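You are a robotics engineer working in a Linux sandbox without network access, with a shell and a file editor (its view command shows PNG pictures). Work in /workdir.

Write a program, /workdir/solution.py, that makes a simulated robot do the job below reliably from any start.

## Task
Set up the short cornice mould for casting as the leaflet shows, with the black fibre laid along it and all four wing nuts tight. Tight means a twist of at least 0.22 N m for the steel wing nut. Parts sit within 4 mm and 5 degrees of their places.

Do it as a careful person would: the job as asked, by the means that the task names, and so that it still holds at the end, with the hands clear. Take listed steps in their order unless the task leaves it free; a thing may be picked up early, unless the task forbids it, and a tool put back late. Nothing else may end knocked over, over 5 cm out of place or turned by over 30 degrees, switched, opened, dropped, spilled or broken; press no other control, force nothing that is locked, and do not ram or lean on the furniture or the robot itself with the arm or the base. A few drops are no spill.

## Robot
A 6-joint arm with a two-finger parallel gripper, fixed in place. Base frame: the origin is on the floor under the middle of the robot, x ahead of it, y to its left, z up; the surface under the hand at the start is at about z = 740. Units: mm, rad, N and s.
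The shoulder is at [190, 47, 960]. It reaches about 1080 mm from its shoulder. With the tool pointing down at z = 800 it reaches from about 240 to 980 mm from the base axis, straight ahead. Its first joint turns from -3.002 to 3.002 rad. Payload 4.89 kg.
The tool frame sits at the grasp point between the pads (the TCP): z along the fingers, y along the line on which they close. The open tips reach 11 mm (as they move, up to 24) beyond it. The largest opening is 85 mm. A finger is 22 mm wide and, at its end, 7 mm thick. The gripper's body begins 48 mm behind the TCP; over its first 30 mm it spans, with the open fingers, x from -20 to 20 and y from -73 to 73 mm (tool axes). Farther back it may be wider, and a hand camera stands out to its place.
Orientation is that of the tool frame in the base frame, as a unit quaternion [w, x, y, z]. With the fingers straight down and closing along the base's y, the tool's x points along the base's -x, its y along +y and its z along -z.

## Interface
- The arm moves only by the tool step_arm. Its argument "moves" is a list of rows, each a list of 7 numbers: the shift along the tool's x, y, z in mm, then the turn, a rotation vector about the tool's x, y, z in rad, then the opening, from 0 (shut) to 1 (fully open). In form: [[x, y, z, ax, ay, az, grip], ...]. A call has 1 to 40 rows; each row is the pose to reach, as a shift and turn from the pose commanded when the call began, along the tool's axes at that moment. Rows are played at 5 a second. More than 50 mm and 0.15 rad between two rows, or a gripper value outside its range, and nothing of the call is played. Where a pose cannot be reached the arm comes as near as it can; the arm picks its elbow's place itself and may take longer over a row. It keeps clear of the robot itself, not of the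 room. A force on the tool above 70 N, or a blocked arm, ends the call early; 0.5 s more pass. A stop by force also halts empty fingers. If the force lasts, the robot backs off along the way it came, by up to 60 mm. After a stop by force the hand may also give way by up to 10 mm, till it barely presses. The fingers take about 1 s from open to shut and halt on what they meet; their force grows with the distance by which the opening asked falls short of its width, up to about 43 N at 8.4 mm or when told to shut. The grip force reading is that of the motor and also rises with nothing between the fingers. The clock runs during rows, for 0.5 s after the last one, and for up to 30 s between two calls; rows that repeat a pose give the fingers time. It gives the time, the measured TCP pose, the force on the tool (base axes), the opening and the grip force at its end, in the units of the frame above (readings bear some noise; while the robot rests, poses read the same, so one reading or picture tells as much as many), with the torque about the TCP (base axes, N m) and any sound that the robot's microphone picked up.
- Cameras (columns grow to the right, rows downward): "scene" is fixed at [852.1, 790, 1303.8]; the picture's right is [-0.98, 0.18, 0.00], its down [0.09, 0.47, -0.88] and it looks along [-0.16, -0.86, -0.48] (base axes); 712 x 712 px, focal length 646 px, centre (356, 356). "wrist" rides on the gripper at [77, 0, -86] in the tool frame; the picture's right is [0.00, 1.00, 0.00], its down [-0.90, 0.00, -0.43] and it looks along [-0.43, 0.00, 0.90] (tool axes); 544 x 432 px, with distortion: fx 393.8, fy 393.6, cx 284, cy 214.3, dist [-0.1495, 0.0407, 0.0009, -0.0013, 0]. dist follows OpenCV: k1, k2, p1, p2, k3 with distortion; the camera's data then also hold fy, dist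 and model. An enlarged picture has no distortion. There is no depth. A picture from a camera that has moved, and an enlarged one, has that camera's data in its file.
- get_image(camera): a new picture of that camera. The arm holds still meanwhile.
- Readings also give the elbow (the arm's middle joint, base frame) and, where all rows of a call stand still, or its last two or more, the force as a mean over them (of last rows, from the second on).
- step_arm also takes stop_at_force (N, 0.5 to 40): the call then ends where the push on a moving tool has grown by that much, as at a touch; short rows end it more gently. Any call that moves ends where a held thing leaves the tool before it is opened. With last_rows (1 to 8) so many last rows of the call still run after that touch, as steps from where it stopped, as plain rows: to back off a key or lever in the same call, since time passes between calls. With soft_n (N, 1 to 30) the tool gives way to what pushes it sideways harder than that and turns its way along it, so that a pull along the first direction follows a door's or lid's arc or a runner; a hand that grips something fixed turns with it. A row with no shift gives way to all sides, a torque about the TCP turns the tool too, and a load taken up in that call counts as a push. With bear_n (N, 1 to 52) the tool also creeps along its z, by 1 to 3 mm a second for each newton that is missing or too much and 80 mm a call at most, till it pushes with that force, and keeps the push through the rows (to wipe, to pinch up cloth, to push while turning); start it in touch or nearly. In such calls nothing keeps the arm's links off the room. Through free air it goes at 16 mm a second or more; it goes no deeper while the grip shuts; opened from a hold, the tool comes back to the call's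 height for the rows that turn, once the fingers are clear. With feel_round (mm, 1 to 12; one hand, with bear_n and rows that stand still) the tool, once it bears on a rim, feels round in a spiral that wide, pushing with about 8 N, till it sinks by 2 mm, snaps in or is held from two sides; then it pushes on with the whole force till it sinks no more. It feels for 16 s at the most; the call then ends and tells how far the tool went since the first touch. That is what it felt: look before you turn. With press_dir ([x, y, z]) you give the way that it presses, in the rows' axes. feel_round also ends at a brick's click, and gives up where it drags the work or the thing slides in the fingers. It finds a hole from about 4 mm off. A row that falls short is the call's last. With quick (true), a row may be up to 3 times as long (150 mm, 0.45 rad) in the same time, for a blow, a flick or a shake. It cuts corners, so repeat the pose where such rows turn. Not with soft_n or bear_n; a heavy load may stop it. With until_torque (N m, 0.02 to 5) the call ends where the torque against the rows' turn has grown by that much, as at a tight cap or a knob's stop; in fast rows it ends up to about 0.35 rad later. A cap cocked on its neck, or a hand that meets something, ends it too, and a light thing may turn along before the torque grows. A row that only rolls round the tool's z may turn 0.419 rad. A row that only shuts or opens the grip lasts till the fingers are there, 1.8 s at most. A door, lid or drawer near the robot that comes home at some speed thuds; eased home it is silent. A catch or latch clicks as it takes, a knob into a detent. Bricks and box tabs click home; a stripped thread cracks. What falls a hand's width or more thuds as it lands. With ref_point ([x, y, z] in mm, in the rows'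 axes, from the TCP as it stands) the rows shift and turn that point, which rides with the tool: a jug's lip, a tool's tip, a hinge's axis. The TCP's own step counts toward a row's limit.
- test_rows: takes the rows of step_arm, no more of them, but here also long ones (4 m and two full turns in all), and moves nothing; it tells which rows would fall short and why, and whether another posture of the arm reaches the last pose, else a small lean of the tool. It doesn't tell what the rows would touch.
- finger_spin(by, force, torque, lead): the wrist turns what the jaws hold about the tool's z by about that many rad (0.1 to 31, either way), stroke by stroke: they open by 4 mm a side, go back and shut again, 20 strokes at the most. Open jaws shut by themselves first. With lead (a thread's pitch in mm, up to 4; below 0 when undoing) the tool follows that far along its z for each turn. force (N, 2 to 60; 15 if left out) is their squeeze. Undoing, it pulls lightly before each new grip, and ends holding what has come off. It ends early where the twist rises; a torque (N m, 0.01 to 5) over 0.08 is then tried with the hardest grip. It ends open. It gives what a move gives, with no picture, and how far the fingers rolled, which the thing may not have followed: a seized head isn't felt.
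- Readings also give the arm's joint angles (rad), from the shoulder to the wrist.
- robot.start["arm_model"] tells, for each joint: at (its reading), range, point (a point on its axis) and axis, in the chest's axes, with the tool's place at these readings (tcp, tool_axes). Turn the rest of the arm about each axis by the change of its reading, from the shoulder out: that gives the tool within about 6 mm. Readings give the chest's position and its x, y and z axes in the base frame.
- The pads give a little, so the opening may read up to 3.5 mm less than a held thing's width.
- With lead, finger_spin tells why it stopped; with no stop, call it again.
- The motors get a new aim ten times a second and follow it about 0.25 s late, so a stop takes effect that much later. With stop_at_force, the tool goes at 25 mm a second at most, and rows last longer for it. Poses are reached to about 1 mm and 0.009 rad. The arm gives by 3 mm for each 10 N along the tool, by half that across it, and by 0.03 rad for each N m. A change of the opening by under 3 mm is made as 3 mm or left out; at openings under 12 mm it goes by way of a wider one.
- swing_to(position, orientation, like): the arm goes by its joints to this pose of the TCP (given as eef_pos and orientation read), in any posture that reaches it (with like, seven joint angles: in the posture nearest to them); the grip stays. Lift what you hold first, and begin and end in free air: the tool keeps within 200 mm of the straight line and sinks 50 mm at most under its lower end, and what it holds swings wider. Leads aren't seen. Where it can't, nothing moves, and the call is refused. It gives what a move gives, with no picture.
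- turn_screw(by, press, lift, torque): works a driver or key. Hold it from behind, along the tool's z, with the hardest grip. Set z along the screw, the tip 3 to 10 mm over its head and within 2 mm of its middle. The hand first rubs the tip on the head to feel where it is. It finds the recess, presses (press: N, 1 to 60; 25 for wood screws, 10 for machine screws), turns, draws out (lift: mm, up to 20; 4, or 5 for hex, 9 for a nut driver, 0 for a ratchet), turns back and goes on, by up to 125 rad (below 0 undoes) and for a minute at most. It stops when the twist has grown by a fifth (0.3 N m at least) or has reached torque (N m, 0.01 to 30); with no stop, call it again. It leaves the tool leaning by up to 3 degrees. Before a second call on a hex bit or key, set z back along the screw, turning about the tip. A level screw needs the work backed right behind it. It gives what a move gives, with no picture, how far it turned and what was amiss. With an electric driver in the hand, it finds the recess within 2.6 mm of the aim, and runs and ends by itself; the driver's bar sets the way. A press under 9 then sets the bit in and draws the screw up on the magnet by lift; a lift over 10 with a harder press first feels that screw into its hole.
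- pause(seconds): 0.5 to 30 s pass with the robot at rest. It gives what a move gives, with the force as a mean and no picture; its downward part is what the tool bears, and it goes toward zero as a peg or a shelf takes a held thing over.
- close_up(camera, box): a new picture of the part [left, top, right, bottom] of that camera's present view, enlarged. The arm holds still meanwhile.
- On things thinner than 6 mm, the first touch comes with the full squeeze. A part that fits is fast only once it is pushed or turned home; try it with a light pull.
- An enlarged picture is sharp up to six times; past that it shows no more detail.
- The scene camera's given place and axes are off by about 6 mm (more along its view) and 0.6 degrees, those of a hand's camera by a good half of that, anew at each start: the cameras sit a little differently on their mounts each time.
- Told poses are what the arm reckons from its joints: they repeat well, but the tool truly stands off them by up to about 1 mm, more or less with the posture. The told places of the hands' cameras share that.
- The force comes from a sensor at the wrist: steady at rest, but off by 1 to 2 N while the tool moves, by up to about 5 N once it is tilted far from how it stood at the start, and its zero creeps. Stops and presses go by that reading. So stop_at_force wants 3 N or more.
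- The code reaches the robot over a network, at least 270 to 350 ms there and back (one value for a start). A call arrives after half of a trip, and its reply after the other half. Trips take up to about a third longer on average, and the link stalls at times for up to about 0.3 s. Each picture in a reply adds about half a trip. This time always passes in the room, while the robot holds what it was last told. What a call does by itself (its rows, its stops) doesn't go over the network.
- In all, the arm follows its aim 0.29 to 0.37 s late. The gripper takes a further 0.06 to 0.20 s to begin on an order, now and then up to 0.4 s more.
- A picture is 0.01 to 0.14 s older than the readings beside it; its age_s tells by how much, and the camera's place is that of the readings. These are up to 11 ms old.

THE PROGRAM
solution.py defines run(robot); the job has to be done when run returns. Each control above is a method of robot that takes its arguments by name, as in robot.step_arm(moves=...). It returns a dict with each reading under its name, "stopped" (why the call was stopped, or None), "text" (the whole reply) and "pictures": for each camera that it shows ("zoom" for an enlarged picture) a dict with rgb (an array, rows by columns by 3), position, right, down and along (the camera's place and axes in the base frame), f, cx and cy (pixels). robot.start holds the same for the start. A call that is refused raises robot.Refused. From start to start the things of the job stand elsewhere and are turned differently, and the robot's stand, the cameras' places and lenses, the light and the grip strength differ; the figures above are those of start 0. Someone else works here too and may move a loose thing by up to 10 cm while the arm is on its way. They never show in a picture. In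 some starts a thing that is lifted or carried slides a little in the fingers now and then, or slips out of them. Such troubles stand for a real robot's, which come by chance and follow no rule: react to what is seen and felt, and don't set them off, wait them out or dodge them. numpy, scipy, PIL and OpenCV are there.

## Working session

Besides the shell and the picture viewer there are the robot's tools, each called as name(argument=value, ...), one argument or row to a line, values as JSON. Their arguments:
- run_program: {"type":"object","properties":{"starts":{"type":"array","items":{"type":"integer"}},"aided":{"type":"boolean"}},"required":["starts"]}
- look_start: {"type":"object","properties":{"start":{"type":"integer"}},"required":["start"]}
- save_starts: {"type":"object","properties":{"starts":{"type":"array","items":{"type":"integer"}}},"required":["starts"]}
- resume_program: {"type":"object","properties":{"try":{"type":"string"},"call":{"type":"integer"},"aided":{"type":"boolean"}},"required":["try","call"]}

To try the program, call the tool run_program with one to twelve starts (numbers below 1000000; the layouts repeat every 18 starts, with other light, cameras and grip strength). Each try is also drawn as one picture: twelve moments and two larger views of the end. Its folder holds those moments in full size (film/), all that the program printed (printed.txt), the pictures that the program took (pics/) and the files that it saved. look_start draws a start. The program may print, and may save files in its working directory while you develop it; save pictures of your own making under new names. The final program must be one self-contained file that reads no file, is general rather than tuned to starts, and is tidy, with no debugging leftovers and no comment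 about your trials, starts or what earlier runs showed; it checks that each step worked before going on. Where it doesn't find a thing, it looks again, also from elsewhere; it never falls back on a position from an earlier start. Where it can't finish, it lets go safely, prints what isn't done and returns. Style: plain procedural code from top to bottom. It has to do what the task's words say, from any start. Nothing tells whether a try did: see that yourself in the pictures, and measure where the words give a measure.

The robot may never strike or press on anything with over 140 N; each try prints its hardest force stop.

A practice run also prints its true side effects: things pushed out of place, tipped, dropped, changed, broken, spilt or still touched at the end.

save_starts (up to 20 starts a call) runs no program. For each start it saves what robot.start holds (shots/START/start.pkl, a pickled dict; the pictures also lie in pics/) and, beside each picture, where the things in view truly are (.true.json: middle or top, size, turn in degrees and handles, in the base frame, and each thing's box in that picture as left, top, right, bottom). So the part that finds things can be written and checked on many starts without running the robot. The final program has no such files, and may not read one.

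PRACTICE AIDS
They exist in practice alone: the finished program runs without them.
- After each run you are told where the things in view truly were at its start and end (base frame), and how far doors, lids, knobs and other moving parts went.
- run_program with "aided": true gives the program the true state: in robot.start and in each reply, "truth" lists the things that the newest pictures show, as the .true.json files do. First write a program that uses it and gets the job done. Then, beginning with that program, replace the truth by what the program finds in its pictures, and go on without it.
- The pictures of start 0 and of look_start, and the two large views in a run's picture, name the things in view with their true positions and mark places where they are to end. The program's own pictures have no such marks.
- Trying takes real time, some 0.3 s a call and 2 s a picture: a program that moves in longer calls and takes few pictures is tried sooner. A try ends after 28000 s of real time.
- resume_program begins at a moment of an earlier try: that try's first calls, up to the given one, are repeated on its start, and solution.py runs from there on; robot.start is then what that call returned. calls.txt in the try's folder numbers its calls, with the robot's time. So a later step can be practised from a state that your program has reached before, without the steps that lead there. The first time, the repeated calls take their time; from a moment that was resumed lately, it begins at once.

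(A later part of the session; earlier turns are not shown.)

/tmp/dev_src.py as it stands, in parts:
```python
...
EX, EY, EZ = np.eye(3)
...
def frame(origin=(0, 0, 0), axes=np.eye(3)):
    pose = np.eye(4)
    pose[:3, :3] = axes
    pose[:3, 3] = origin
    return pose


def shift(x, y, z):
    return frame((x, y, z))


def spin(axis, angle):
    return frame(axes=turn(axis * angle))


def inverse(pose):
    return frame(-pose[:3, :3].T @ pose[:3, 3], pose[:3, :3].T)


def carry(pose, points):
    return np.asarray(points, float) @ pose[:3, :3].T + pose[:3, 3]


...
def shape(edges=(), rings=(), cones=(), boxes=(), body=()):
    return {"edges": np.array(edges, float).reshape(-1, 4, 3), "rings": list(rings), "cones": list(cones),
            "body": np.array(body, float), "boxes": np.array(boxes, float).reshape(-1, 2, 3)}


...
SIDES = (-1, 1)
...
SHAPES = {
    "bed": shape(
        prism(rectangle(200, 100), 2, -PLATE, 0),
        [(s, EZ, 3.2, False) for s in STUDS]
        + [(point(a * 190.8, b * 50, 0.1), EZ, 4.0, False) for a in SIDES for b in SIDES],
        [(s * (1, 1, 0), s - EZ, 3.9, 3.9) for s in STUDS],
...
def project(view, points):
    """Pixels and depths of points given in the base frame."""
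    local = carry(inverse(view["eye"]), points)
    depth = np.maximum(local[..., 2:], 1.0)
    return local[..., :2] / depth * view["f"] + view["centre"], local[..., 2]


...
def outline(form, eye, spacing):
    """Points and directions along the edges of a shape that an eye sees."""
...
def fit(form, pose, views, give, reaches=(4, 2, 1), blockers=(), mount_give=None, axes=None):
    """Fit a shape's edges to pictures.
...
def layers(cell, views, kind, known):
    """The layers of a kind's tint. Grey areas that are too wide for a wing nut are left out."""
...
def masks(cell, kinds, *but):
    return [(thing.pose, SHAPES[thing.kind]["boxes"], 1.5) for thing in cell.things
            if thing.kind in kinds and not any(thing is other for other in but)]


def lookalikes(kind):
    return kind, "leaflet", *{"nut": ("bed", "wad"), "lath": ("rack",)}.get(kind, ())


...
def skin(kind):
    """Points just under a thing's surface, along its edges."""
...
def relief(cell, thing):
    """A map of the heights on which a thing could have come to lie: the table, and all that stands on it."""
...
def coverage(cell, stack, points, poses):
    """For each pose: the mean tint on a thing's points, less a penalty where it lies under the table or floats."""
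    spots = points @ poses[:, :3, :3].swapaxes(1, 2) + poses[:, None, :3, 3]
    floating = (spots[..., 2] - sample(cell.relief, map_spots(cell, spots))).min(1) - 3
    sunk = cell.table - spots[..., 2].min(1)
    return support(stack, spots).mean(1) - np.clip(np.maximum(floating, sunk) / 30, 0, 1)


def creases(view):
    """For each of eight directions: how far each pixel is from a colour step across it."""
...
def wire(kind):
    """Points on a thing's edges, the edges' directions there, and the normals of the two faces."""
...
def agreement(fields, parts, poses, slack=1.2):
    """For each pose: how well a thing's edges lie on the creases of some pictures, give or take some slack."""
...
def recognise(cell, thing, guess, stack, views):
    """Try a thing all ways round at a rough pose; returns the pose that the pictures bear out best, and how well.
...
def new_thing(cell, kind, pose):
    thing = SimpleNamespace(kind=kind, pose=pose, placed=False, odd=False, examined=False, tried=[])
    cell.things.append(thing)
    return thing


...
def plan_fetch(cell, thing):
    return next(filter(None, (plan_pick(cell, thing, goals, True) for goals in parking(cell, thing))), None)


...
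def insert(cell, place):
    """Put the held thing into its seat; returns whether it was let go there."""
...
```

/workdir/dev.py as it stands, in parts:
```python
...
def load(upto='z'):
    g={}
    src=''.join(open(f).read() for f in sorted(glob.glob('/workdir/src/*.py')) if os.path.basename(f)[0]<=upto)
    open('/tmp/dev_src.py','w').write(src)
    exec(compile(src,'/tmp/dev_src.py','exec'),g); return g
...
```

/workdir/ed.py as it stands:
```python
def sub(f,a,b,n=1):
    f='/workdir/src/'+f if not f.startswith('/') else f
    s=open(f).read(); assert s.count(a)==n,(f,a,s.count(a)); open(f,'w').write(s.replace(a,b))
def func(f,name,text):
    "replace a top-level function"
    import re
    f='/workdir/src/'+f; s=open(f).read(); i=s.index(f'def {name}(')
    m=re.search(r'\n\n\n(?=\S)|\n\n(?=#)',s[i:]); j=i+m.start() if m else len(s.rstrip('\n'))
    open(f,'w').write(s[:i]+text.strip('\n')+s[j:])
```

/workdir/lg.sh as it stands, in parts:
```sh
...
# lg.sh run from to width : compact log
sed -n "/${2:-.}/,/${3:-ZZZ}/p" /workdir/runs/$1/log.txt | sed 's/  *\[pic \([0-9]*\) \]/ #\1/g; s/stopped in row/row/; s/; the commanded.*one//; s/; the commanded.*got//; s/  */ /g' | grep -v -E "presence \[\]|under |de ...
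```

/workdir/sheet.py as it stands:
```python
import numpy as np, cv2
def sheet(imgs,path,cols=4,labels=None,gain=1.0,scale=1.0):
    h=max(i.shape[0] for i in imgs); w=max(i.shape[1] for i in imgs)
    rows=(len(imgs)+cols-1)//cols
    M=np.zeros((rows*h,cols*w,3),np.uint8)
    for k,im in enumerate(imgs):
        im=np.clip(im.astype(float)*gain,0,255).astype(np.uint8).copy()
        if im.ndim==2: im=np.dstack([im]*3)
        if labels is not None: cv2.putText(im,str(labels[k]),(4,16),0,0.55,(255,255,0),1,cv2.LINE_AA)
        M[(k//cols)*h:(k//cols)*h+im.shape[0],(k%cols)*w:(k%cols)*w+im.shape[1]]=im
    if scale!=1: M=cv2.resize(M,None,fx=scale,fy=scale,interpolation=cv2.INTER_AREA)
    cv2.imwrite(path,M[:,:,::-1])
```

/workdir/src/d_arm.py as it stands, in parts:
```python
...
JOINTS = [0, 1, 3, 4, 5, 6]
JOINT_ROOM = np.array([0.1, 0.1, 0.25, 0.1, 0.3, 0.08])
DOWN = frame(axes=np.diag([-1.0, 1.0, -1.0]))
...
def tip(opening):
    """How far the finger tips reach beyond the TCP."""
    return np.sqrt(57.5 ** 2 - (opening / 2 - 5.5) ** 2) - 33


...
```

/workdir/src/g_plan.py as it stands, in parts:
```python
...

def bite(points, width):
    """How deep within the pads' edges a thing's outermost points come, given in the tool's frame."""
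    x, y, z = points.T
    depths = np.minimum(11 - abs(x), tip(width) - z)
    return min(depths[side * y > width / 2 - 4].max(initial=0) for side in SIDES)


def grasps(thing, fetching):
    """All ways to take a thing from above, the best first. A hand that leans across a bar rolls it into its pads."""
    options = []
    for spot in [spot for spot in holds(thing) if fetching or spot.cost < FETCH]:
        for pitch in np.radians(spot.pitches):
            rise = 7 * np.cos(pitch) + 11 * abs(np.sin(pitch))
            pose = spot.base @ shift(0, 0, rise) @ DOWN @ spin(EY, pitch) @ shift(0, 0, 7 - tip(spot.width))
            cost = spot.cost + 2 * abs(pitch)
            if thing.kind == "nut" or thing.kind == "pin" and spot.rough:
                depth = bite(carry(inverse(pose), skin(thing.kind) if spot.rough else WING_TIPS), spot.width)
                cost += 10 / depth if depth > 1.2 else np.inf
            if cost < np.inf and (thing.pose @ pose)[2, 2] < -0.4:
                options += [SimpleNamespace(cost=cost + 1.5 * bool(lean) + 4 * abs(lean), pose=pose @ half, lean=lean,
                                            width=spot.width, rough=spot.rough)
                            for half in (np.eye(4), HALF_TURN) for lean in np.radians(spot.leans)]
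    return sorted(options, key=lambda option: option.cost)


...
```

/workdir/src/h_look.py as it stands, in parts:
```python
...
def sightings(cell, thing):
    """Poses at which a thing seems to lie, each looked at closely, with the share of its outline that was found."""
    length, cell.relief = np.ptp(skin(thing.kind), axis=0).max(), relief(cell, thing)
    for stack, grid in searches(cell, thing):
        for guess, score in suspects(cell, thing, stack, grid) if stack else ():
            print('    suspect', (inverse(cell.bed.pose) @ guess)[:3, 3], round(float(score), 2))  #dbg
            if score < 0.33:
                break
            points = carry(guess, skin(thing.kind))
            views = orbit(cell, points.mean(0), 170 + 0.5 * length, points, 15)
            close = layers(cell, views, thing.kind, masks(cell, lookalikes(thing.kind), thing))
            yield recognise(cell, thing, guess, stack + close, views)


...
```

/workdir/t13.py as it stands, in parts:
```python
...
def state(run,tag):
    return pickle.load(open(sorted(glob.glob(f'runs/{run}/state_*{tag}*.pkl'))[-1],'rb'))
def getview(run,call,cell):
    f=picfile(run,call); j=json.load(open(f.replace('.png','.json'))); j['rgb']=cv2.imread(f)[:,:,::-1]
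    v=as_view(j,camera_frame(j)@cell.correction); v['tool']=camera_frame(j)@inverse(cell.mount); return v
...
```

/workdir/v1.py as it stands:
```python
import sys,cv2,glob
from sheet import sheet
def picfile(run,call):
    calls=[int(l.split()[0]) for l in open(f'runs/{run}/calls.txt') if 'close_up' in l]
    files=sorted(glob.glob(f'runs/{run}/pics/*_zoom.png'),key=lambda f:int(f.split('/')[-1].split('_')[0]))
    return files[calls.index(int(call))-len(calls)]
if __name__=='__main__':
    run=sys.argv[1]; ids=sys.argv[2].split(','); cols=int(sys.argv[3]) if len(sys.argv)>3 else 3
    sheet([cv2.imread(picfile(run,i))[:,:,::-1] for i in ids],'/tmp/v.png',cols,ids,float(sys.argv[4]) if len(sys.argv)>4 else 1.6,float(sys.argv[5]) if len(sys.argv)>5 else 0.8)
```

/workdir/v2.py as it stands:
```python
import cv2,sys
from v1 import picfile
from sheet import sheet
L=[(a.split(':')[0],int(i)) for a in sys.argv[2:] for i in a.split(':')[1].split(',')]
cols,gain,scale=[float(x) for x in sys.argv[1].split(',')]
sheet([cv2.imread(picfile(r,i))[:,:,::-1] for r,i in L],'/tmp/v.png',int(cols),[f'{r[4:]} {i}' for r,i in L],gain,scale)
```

```bash
cd /workdir && python3 - <<'E'
from ed import *
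sub('h_look.py','''            close = layers(cell, views, thing.kind, masks(cell, lookalikes(thing.kind), thing))
            yield recognise(cell, thing, guess, stack + close, views)
''','''            if views:
                close = layers(cell, views, thing.kind, masks(cell, lookalikes(thing.kind), thing))
                yield recognise(cell, thing, guess, stack + close, views)
''')
func('g_plan.py','bite','''
def bite(points, width):
    """How deep within the pads' edges a thing's outermost points come, given in the tool's frame."""
    x, y, z = points.T
    depths = np.minimum(11 - abs(x), tip(min(width, 41)) - z)
    return min(depths[side * y > width / 2 - 4].max(initial=-20) for side in SIDES)
''')
sub('g_plan.py','''            if thing.kind == "nut" or thing.kind == "pin" and spot.rough:
''','''            if spot.rough or thing.kind == "nut":
''')
sub('g_plan.py','''                cost += 10 / depth if depth > 1.2 else np.inf
''','''                cost += 1.5 * max(0, 6 - depth) if thing.kind == "wad" else 10 / depth if depth > 1.2 else np.inf
''')
sub('d_arm.py','[0.1, 0.1, 0.25, 0.1, 0.3, 0.08]','[0.1, 0.1, 0.16, 0.1, 0.3, 0.08]')
E
cat > /tmp/p.py <<'E'
import sys; sys.path.insert(0,'/workdir')
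from t13 import *
cell,places,n=state('040_start126','far_side_rule')
w=max([t for t in cell.things if t.kind=='wad'],key=lambda t:t.pose[0,3]); w.tried=[]
now=w.pose
for name,pose,D in (('after',now,(0,)),('orig',frame(carry(cell.bed.pose,(-383,150,-18)))@spin(EZ,np.radians(122)),(0,-2,2,-5,5,40,90))):
  for dy in D:
    w.pose=pose@spin(EZ,np.radians(dy))
    p=plan_fetch(cell,w); G=p.grasp.pose
    print(name,dy,round(p.cost,1),round(p.grasp.width),round(p.opening),'end',carry(G,(0,0,tip(33))).round(1),G[:3,2],'bite',round(bite(carry(inverse(G),skin('wad')),p.grasp.width),1))
G=frame((1.1,10.4,21.9)); print('old end',np.array((1.1,10.4,21.9))+tip(33)*np.array((-.17,-.62,-.77)))
E
python3 /tmp/p.py | sed 's/  */ /g'; grep -B3 -m1 Traceback runs/041_start145/log.txt | cut -c1-150; ./ev.sh 041_start148 "LOST stop" ZZZ 120 | head -14;  ./ev.sh 041_start135 "== near_right_pin" ZZZ 120 | grep -v suspect | head -32
```

```text
after 0 33.1 40 60 end [2.4 1.8 8.6] [-0.62 -0.17 -0.77] bite -0.5
orig 0 21.9 69 85 end [-2.8 -4.1 3.9] [-0.17 -0.62 -0.77] bite 5.1
orig -2 18.2 71 85 end [-0.5 -4.8 4.7] [ 0. -0.71 -0.71] bite 5.8
orig 2 21.9 69 85 end [-2.8 -4.1 3.9] [-0.17 -0.62 -0.77] bite 5.1
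orig -5 18.4 71 85 end [-0.5 -4.8 4.7] [ 0. -0.71 -0.71] bite 5.8
orig 5 21.9 69 85 end [-2.8 -4.1 3.9] [-0.17 -0.62 -0.77] bite 5.1
orig 40 22.1 40 60 end [-3.4 0.3 8.6] [-0.62 -0.17 -0.77] bite 3.3
orig 90 20.5 43 63 end [-9.3 0.6 8.3] [-0.62 0.17 -0.77] bite 3.8
old end [-2.88 -4.13 3.85]
    seen 0.67 [345.5  54.9 -18.1] up [0.0, 0.01, 1.0] yaw 78
    suspect [-652.3  258.6  -11.2] 0.58
    recognise nut [(0.28, 0.0), (0.27, 0.0), (0.27, 0.0), (0.27, 0.0), (0.27, 0.0), (0.27, 0.0), (0.26, 0.0), (0.26, 0.0), (0.26, 0.0), (0.26, 0.0), (
Traceback (most recent call last):
FAILED right end stop
== right_end_stop call 922 t=2056 cpu=266
 fetch stop False
 fetch stop False
FAILED right end stop
== right_end_stop call 922 t=2056 cpu=289
 fetch stop False
 fetch stop False
== near_right_pin call 1469 t=3078 cpu=184
 fetch pin False
 fetch pin False
FAILED near right pin
== near_right_pin call 1469 t=3078 cpu=187
 fetch pin False
 fetch pin False
FAILED near right pin
== near_right_pin call 1469 t=3078 cpu=190
 fetch pin False
 fetch pin False
FAILED near right pin
Not done: near right pin
```

```bash
cd /workdir && for s in 145 149 133; do echo "- $s"; tac runs/041_start$s/log.txt | sed '/LOST/q' | tac | sed 's/  *\[pic \([0-9]*\) \]/ #\1/g; s/recognise nut.*//' | grep -E "LOST|seen|suspect|#" | sed 's/  */ /g' | cut -c1-100 | head -12; done
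```

```text
- 145
 LOST nut 0.0 [318.3 60.5 72.5]
 #183 #185 #187 suspect [346. 54.2 -16.1] 0.58
 #189 #191 #193 
 seen 0.66 [345.4 55.1 -18.2] up [-0.0, -0.01, 1.0] yaw -102
 suspect [326.9 24.7 44.5] 0.54
 #195 #197 #199 
 seen 0.44 [330.6 36.6 55.7] up [0.98, -0.17, -0.13] yaw -149
 suspect [655.4 24.8 -14.5] 0.49
 #201 #203 #205 
 seen 0.28 [646.2 50.5 -12.5] up [-0.45, -0.88, 0.15] yaw -80
 suspect [655.9 -10.2 -10.3] 0.46
 #207 #209 #211 
- 149
 LOST nut 0.0 [375.7 145.1 71.9]
 #88 #90 #92 suspect [402.9 124. -13. ] 0.76
 #94 #96 #98 
 seen 0.6 [404.4 123.2 -10.2] up [0.28, -0.96, -0.0] yaw 158
 suspect [348.9 129.3 1.8] 0.04
 #100 #102 #104 #106 #108 #110 #112 #114 #116 #118 suspect [400. 122.3 -11.9] 0.79
 #120 #122 #124 
 seen 0.61 [404.3 123.2 -10.5] up [0.27, -0.96, 0.01] yaw 158
 suspect [-646.9 10.3 -3.4] 0.58
 #126 #128 #130 
 seen 0.42 [-636.9 13.1 1. ] up [-0.77, -0.64, -0.06] yaw 173
 suspect [344.9 129.3 3.6] 0.05
- 133
 LOST nut 0.0 [ 525.8 -204.5 73.7]
 #516 #518 #520 suspect [ 406.1 -274.3 -13.1] 0.25
 #522 #524 #526 #528 #530 #532 suspect [283. 39.3 -0.2] 0.45
 #534 #536 #538 
 seen 0.27 [294.8 32.4 -13.6] up [0.47, -0.45, 0.76] yaw 90
 suspect [240.9 -19.6 -13.9] 0.36
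 #540 #542 #544 
 seen 0.21 [260.4 -18.7 1.7] up [-0.87, -0.43, -0.24] yaw 90
 suspect [242.2 -65.9 2.4] 0.29
 #546 #548 #550 #552 #554 #556 #558 #560 #562 #564 suspect [-652.4 344.7 -14.6] 0.68
```

```bash
cd /workdir && cat > t39.py <<'E'
# overlay + scores of a nut at a logged place: run, pics, x y z
from t13 import *
import io,contextlib
ims=[]
for run,pics,spot in eval(sys.argv[1]):
    f=sorted(glob.glob(f'runs/{run}/state_*')); f=[x for x in f if int(x.split('state_')[1][:4])<pics[0]] or sorted(glob.glob(f'runs/041_start{sys.argv[2]}/state_*'))[:1]
    cell,places,n=pickle.load(open(f[-1],'rb'))
    thing=new_thing(cell,'nut',cell.bed.pose@shift(*spot))
    cell.things=[t for t in cell.things if t is thing or t.kind!='nut' or t.placed]
    cell.relief=relief(cell,thing); views=[getview(run,p,cell) for p in pics]
    close=layers(cell,views,'nut',masks(cell,lookalikes('nut'),thing))
    with contextlib.redirect_stdout(io.StringIO()): pose,share=recognise(cell,thing,thing.pose,close,views)
    print(run,round(share,2),[round(agreement([(v,creases(v))],wire('nut'),pose[None])[0],2) for v in views],round(fit(SHAPES['nut'],pose,views,(0,)*6,(1,))[1],2),coverage(cell,close,skin('nut'),pose[None]))
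    for v in views:
        im=np.clip(v['rgb']*1.3,0,255).astype(np.uint8).copy(); im[creases(v).min(0)==0]=(255,0,0)
        for u in project(v,carry(pose,outline(SHAPES['nut'],carry(inverse(pose),v['eye'][:3,3]),2.0)[0]))[0]: cv2.circle(im,tuple(int(x) for x in u),2,(0,255,255),-1)
        ims.append(cv2.resize(im,None,fx=0.7,fy=0.7,interpolation=cv2.INTER_AREA))
sheet(ims,'/tmp/v.png',3)
E
ls runs/041_start149/*.pkl; python3 t39.py "[('041_start145',(189,191,193),(345,55,-18))]" 145; python3 v2.py 3,1.3,0.7 041_start149:94,96,98 041_start133:516,518,520; cp /tmp/v.png /tmp/v2.png;  python3 t39.py "[('041_start145',(189,191,193),(345,55,-18))]" 145 >/dev/null; python3 -c "
import cv2,numpy as np
a=cv2.imread('/tmp/v.png');b=cv2.imread('/tmp/v2.png');w=min(a.shape[1],b.shape[1]);cv2.imwrite('/tmp/v.png',np.vstack([a[:,:w],b[:,:w]]))"
```

```text
041_start145 0.65 [np.float64(0.89), np.float64(0.85), np.float64(0.22)] 0.68 [0.39]ls: cannot access 'runs/041_start149/*.pkl': No such file or directory
```

```bash
cd /workdir; ls; wc -l src/*.py; cat cfg.json; cat fin.sh; cat mk.sh
```

```text
__pycache__
ba.py
ba0.pkl
cfg.json
d0.pkl
data
dev.py
ed.py
ev.sh
fin.sh
keep_029.py
lg.sh
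lib.py
m1.pkl
m1.py
m2.py
mk.sh
pics
rect.py
runs
sheet.py
shots
solution.py
src
src_029
src_031
src_035
src_036
start0
t1.py
t10.py
t11.py
t12.py
t13.py
t14.py
t15.py
t16.py
t17.py
t18.py
t19.py
t2.py
t20.py
t21.py
t22.py
t23.py
t24.py
t25.py
t26.py
t27.py
t28.py
t29.py
t3.py
t30.py
t31.py
t32.py
t33.py
t34.py
t35.py
t36.py
t37.py
t38.py
t39.py
t4.py
t5.py
t6.py
t7.py
t8.py
t9.py
v
v1.py
v2.py
x1.py
x10.py
x11.py
x2.py
x20.py
x21.py
x22.py
x3.py
x4.py
x5.py
x6.py
x7.py
x8.py
x9.py
x_common.py
x_dev.py
    70 src/a_geometry.py
   117 src/b_shapes.py
   161 src/c_fit.py
   207 src/d_arm.py
   471 src/e_find.py
   180 src/f_move.py
   320 src/g_plan.py
   268 src/h_look.py
   312 src/i_handle.py
   163 src/j_nut.py
    88 src/k_run.py
  2357 total
{"drop":{"rule":0.15,"nut":0.2,"stop":0.2,"wad":0.2,"lath":0.2,"bridge":0.25,"pin":0.15},"seed":2,"rows":[0,25]}
#!/bin/bash
# final-format build
cd /workdir; cat src/*.py | grep -v '#dbg$' > solution.py; python3 -m py_compile solution.py; wc -l solution.py
#!/bin/bash
# mk.sh upto extra.py : build solution.py from src parts (letters <= upto) plus a dev script
cd /workdir; : > solution.py
for f in src/*.py; do b=$(basename $f); [[ "${b:0:1}" > "$1" ]] || cat $f >> solution.py; done
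shift; for f in "$@"; do cat $f >> solution.py; done
python3 -m py_compile solution.py
```

View /tmp/v.png

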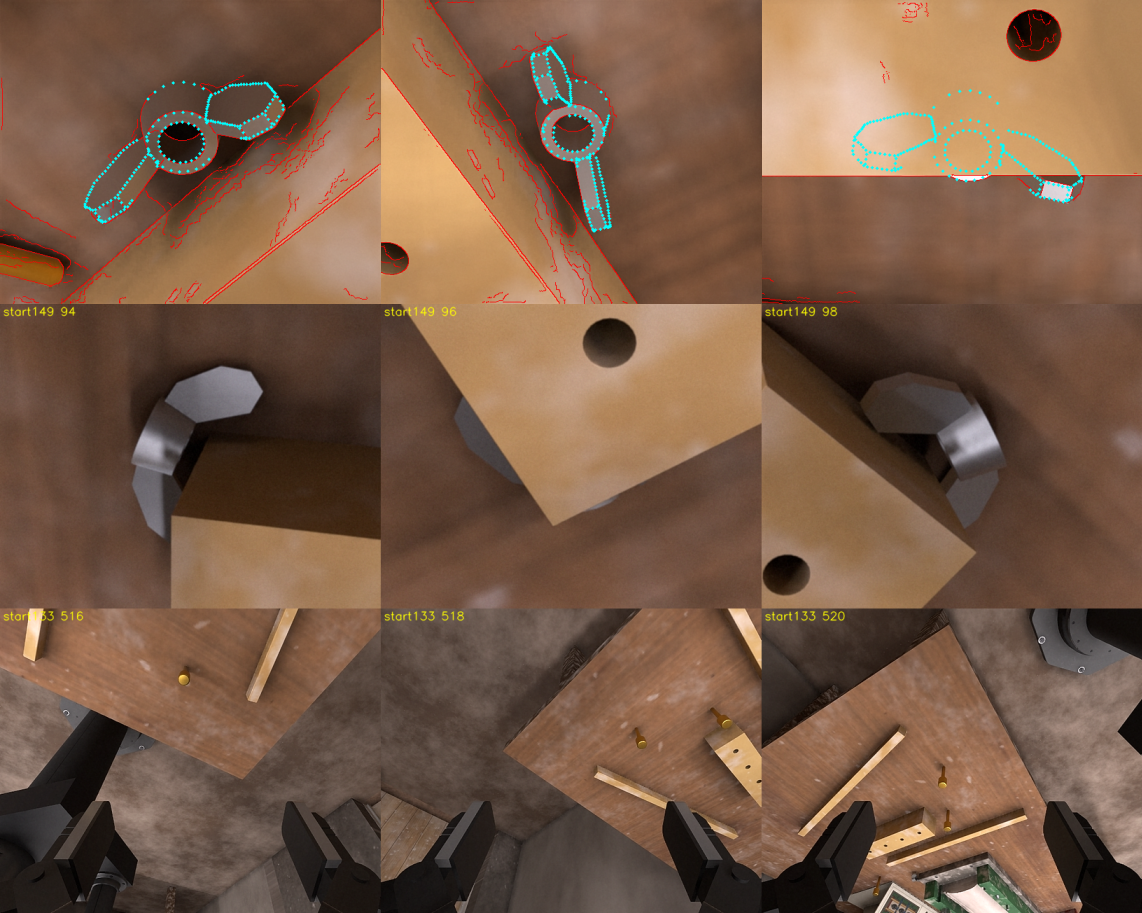

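```bash
cd /workdir; sed -n 255,471p src/e_find.py
```

```text
    score, head = max(heads, key=lambda option: option[0])
    leaning = [frame(head) @ spin(EZ, yaw) @ spin(EX, lean) @ shift(0, 0, -39.5)
               for lean in np.radians([25, 40, 55, 70, 85]) for yaw in np.arange(24) * np.pi / 12]
    shanks = np.array([carry(pose, np.outer(np.arange(2, 32, 4), EZ)) for pose in leaning])
    merits = support(stack, shanks).mean(1) - abs(shanks[:, 0, 2] - cell.table - 3) / 60
    options = []
    for pose, give, favour in ((shift(*head[:2], cell.table), (3, 3, 0.3, 0, 0, 0), 0.2),
                               (frame(head - 39.5 * EZ), (3, 3, 4, 0.02, 0.02, 0), 0.1),
                               (leaning[merits.argmax()], (3, 3, 3, 0.15, 0.15, 0), 0.0)):
        pose, share, _ = fit(SHAPES["pin"], pose, views, give, (4, 2, 1.5), blockers(cell))
        options.append((share + favour, share, pose))
    return (score, *max(options, key=lambda option: option[0])[1:])


def masks(cell, kinds, *but):
    return [(thing.pose, SHAPES[thing.kind]["boxes"], 1.5) for thing in cell.things
            if thing.kind in kinds and not any(thing is other for other in but)]


def lookalikes(kind):
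    return kind, "leaflet", *{"nut": ("bed", "wad"), "lath": ("rack",)}.get(kind, ())


def find(cell, kind, views, grid):
    """Find one more thing of a kind, beside those that are known."""
    known = masks(cell, SHAPES if kind == "nut" else lookalikes(kind))
    return find_pin(cell, views, grid, known) if kind == "pin" else find_lying(cell, kind, views, grid, known)


# ---------------------------------------------------------------- things that lie anyhow

RANDOM = np.random.default_rng(1)
SYMMETRY = {"rack": 2, "rule": 1, "stop": 2, "wad": 1, "lath": 2, "bridge": 2, "pin": 12, "nut": 2}


@functools.lru_cache(maxsize=None)
def skin(kind):
    """Points just under a thing's surface, along its edges."""
    form = SHAPES[kind]
    points = [0.92 * spot + 0.08 * form["body"].mean(0) for spot in form["body"]]
    for a, b, one, other in form["edges"]:
        count = int(np.linalg.norm(b - a) / 25) + 1
        points += [a + (k + 0.5) / count * (b - a) - 0.8 * (one + other) for k in range(count)]
    for a, b, ra, rb in form["cones"]:
        ring = [a + share * (b - a) + (ra + share * (rb - ra) - 0.8) * (turn(EZ * k) @ EX)
                for share in (0.08, 0.5, 0.92) for k in np.arange(8) * np.pi / 4]
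        points += ring[-2:] if kind == "rule" else ring
    return np.array(points)


def relief(cell, thing):
    """A map of the heights on which a thing could have come to lie: the table, and all that stands on it."""
    heights = np.full((400, 600), -300, np.float32)
    tops = [(carry(cell.bed.pose, corners(TABLE_TOP[None]))[0], cell.table)] + [
        (points, points[:, 2].max()) for pose, boxes, _ in blockers(cell, thing) for points in carry(pose, corners(boxes))]
    for points, top in sorted(tops, key=lambda pair: pair[1]):
        cv2.fillConvexPoly(heights, cv2.convexHull(map_spots(cell, points).astype(np.int32)), float(top))
    return cv2.dilate(heights, np.ones((5, 5) if thing.kind in ("nut", "pin") else (11, 11)))


TABLE_TOP = box(650, (-270, 450), 0)


def map_spots(cell, points):
    return carry(inverse(cell.bed.pose), points)[..., :2] / 2.5 + (300, 160)


def coverage(cell, stack, points, poses):
    """For each pose: the mean tint on a thing's points, less a penalty where it lies under the table or floats."""
    spots = points @ poses[:, :3, :3].swapaxes(1, 2) + poses[:, None, :3, 3]
    floating = (spots[..., 2] - sample(cell.relief, map_spots(cell, spots))).min(1) - 3
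    sunk = cell.table - spots[..., 2].min(1)
    return support(stack, spots).mean(1) - np.clip(np.maximum(floating, sunk) / 30, 0, 1)


def creases(view):
    """For each of eight directions: how far each pixel is from a colour step across it."""
    smooth = cv2.GaussianBlur(view["soft"], (0, 0), 1.5)
    right, down = 2 * cv2.Sobel(smooth, -1, 1, 0), 2 * cv2.Sobel(smooth, -1, 0, 1)
    plain = cv2.Canny(right.astype(np.int16), down.astype(np.int16), 12, 24, L2gradient=True) == 0
    across = np.arctan2(np.sum(2 * right * down, -1), np.sum(right ** 2 - down ** 2, -1)) / 2
    return np.array([cv2.distanceTransform(np.uint8(plain | (abs(wrap(across - k * np.pi / 8, np.pi)) > 0.3)), cv2.DIST_L2, 3)
                     for k in range(8)])


@functools.lru_cache(maxsize=None)
def wire(kind):
    """Points on a thing's edges, the edges' directions there, and the normals of the two faces."""
    parts = []
    for a, b, one, other in SHAPES[kind]["edges"]:
        count = round(min(np.linalg.norm(b - a) / 7, np.linalg.norm(b - a) ** 0.5 / 2.2))
        parts += [(a + (k + 0.5) / count * (b - a), unit(b - a), one, other) for k in range(count)]
    for centre, axis, radius, hollow in SHAPES[kind]["rings"]:
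        parts += [(centre + radius * spoke, np.cross(axis, spoke), axis, axis if hollow else spoke)
                  for spoke in turn(np.outer(np.arange(10) * np.pi / 5, EZ)) @ EX]
    return np.float32(parts).transpose(1, 2, 0)


def agreement(fields, parts, poses, slack=1.2):
    """For each pose: how well a thing's edges lie on the creases of some pictures, give or take some slack."""
    (spots, ways, *normals), shares = parts, []
    for view, field in fields:
        relative = np.float32(inverse(view["eye"]) @ poses)[:, :3]
        axes, origin = relative[..., :3], relative[..., 3:]
        eye = -np.sum(axes * origin, 1)
        seen = np.maximum(*(eye @ normal - np.sum(normal * spots, 0) for normal in normals)) > 0
        (x, y, z), (u, v, w) = (axes @ spots + origin).swapaxes(0, 1), (axes @ ways).swapaxes(0, 1)
        scale = np.float32(view["f"]) / np.maximum(z, 1)
        way = np.round(np.arctan2(u * z - x * w, y * w - v * z) * (8 / np.pi)).astype(np.int32) & 7
        column, row = (np.clip(a * scale + float(middle + 0.5), 0, size - 1).astype(np.int32)
                       for a, middle, size in zip((x, y), view["centre"], field.shape[:0:-1]))
        shares.append(np.sum(seen / (1 + (field[way, row, column] / (scale * slack)) ** 2), 1) / (seen.sum(1) + 0.01))
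    return np.mean(shares, 0)


def climb(merit, points, poses, strides):
    """Let each pose of a thing with these points climb, by random steps, to where a measure of merit is highest."""
    centre = frame(points.mean(0))
    spread = points.var(0)
    levers = np.sqrt(spread.sum() - spread)
    for stride in strides:
        steps = np.tile(np.eye(4), (40, 1, 1))
        change = RANDOM.normal(size=(39, 6)) * stride * (RANDOM.random((39, 6)) < 0.5)
        steps[1:, :3, :3], steps[1:, :3, 3] = turn(np.clip(change[:, 3:] / levers, -0.7, 0.7)), change[:, :3]
        trials = poses[:, None] @ (centre @ steps @ inverse(centre))
        scores = merit(trials.reshape(-1, 4, 4)).reshape(len(poses), -1)
        poses = trials[np.arange(len(poses)), scores.argmax(1)]
    order = np.argsort(-scores.max(1))
    return poses[order], scores.max(1)[order]


def suspects(cell, thing, stack, grid):
    """Rough poses, with their scores, at which a thing may lie; the likeliest first."""
    points, levels = skin(thing.kind), np.arange(5, 110, 8)
    size = np.sort(np.ptp(points, axis=0))
    ceiling = sample(cell.relief, map_spots(cell, grid.points)) - cell.table + size[1]
    volume = np.array([cv2.blur(footprint(grid, stack, (level,), 0.5), (3, 3)) * (level < ceiling) for level in levels])
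    weights = np.clip(volume, 0.01, 1).astype(float).ravel() ** 5
    level, row, column = np.unravel_index(RANDOM.choice(len(weights), 9000, p=weights / weights.sum()), volume.shape)
    poses = np.tile(np.eye(4), (len(level), 1, 1))
    poses[:, :3, :3] = Rotation.from_quat(RANDOM.normal(size=(len(level), 4))).as_matrix()
    poses[:, :3, 3] = grid.points[row, column] + np.outer(levels[level], EZ) - poses[:, :3, :3] @ points.mean(0)
    merit = functools.partial(coverage, cell, stack, points[::2])
    poses = poses[np.argsort(-merit(poses))]
    poses = np.array([thing.pose, *poses[spaced(poses, points.mean(0), size[2], 8)[:48]]])
    poses, scores = climb(merit, points, poses, np.geomspace(size[2] / 10 + 3, 0.8, 36))
    return [(poses[k], scores[k]) for k in spaced(poses, points.mean(0), size[2], 1)[:4]]


def spaced(poses, centre, distance, most):
    """The numbers of those poses that have fewer than so many earlier ones within a distance."""
    spots, kept = poses[:1000, :3, :3] @ centre + poses[:1000, :3, 3], []
    for number, spot in enumerate(spots):
        if np.sum(np.linalg.norm(spots[kept] - spot, axis=1) < distance) < most:
            kept.append(number)
    return kept


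def recognise(cell, thing, guess, stack, views):
    """Try a thing all ways round at a rough pose; returns the pose that the pictures bear out best, and how well.

    A thing with straight edges is told by these more than by its tint.
    """
    kind, points = thing.kind, skin(thing.kind)
    centre, size = frame(points.mean(0)), np.ptp(points, axis=0).max()
    fields = [(view, creases(view)) for view in views if kind not in ("wad", "pin")]

    def merit(poses, slack=1.2):
        edges = agreement(fields, wire(kind), poses, slack) if fields else 0
        return edges + 0.5 * coverage(cell, stack, points[::1 + (size > 100)], poses)

    if kind == "wad":
        spot = carry(guess, points.mean(0))
        ground = max(cell.table, sample(cell.relief, map_spots(cell, spot[None]))[0])
        poses = np.array([frame(np.r_[spot[:2], z + centre[2, 3]]) @ spin(EZ, yaw) @ inverse(centre)
                          for z in {cell.table, ground} for yaw in np.arange(10) * np.pi / 5])
        poses = climb(merit, points, poses, np.geomspace(2.5, 0.6, 10))[0]
    else:
        ways = [spin(EZ, yaw) @ spin(EX, roll) for yaw in (0, np.pi) for roll in np.arange(12) * np.pi / 6]
        if size > 100:
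            ways = [shift(x, 0, 0) @ way for x in (0, -size / 5, size / 5) for way in ways]
        ways += [frame(axes=axes) for axes in Rotation.from_quat(RANDOM.normal(size=(60, 4))).as_matrix()]
        poses = np.array([guess @ centre @ way @ inverse(centre) for way in ways])
        if size > 100:
            poses = climb(functools.partial(merit, slack=4), points, poses, np.geomspace(size / 8, 3, 22))[0][:40]
        poses = climb(merit, points, poses, np.geomspace(6, 0.6, 24))[0]
        if size > 100:
            flips = [poses[0] @ centre @ spin(axis, np.pi) @ inverse(centre) for axis in np.eye(3)]
            poses = climb(merit, points, np.array([*flips, *poses[:9]]), np.geomspace(5, 0.6, 20))[0]
    options, tried = [], []
    for pose in (upright(kind, pose) for pose in poses):
        if len(tried) < 12 and all(np.any(np.array(misfit(kind, pose, other)) > (12, 0.17)) for other in tried):
            tried.append(pose)
            pose, share, _ = fit(SHAPES[kind], pose, views, (4, 4, 4, 0.2, 0.2, 0.2),
                                 (7, 5, 3, 2, 1)[{"wad": 0, "nut": 2}.get(kind, 1):], blockers(cell, thing))
            options.append((share + merit(pose[None])[0], share, pose))
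    print('    recognise', thing.kind, [(round(float(o[0]), 2), round(float(o[1]), 2)) for o in options])  #dbg
    _, share, pose = max(options, key=lambda option: option[0])
    if kind == "nut":
        share = agreement(fields, wire(kind), pose[None])[0]
    return grooved(cell, pose, views, thing) if kind == "rule" else pose, share


def upright(kind, pose):
    """A lath is the same upside down: of its two poses, the one with the top up."""
    return pose @ shift(0, 0, 20) @ spin(EX, np.pi) if kind == "lath" and pose[2, 2] < 0 else pose


def nearest_variant(kind, pose, other):
    """Of the poses in which a thing fills the same place, the one that is most like another."""
    error = inverse(pose) @ other
    yaw = np.arctan2(error[1, 0] - error[0, 1], error[0, 0] + error[1, 1])
    return pose @ spin(EZ, yaw if kind == "pin" else yaw - wrap(yaw, 2 * np.pi / SYMMETRY[kind]))


def misfit(kind, pose, other):
    return apart(nearest_variant(kind, pose, other), other)
```

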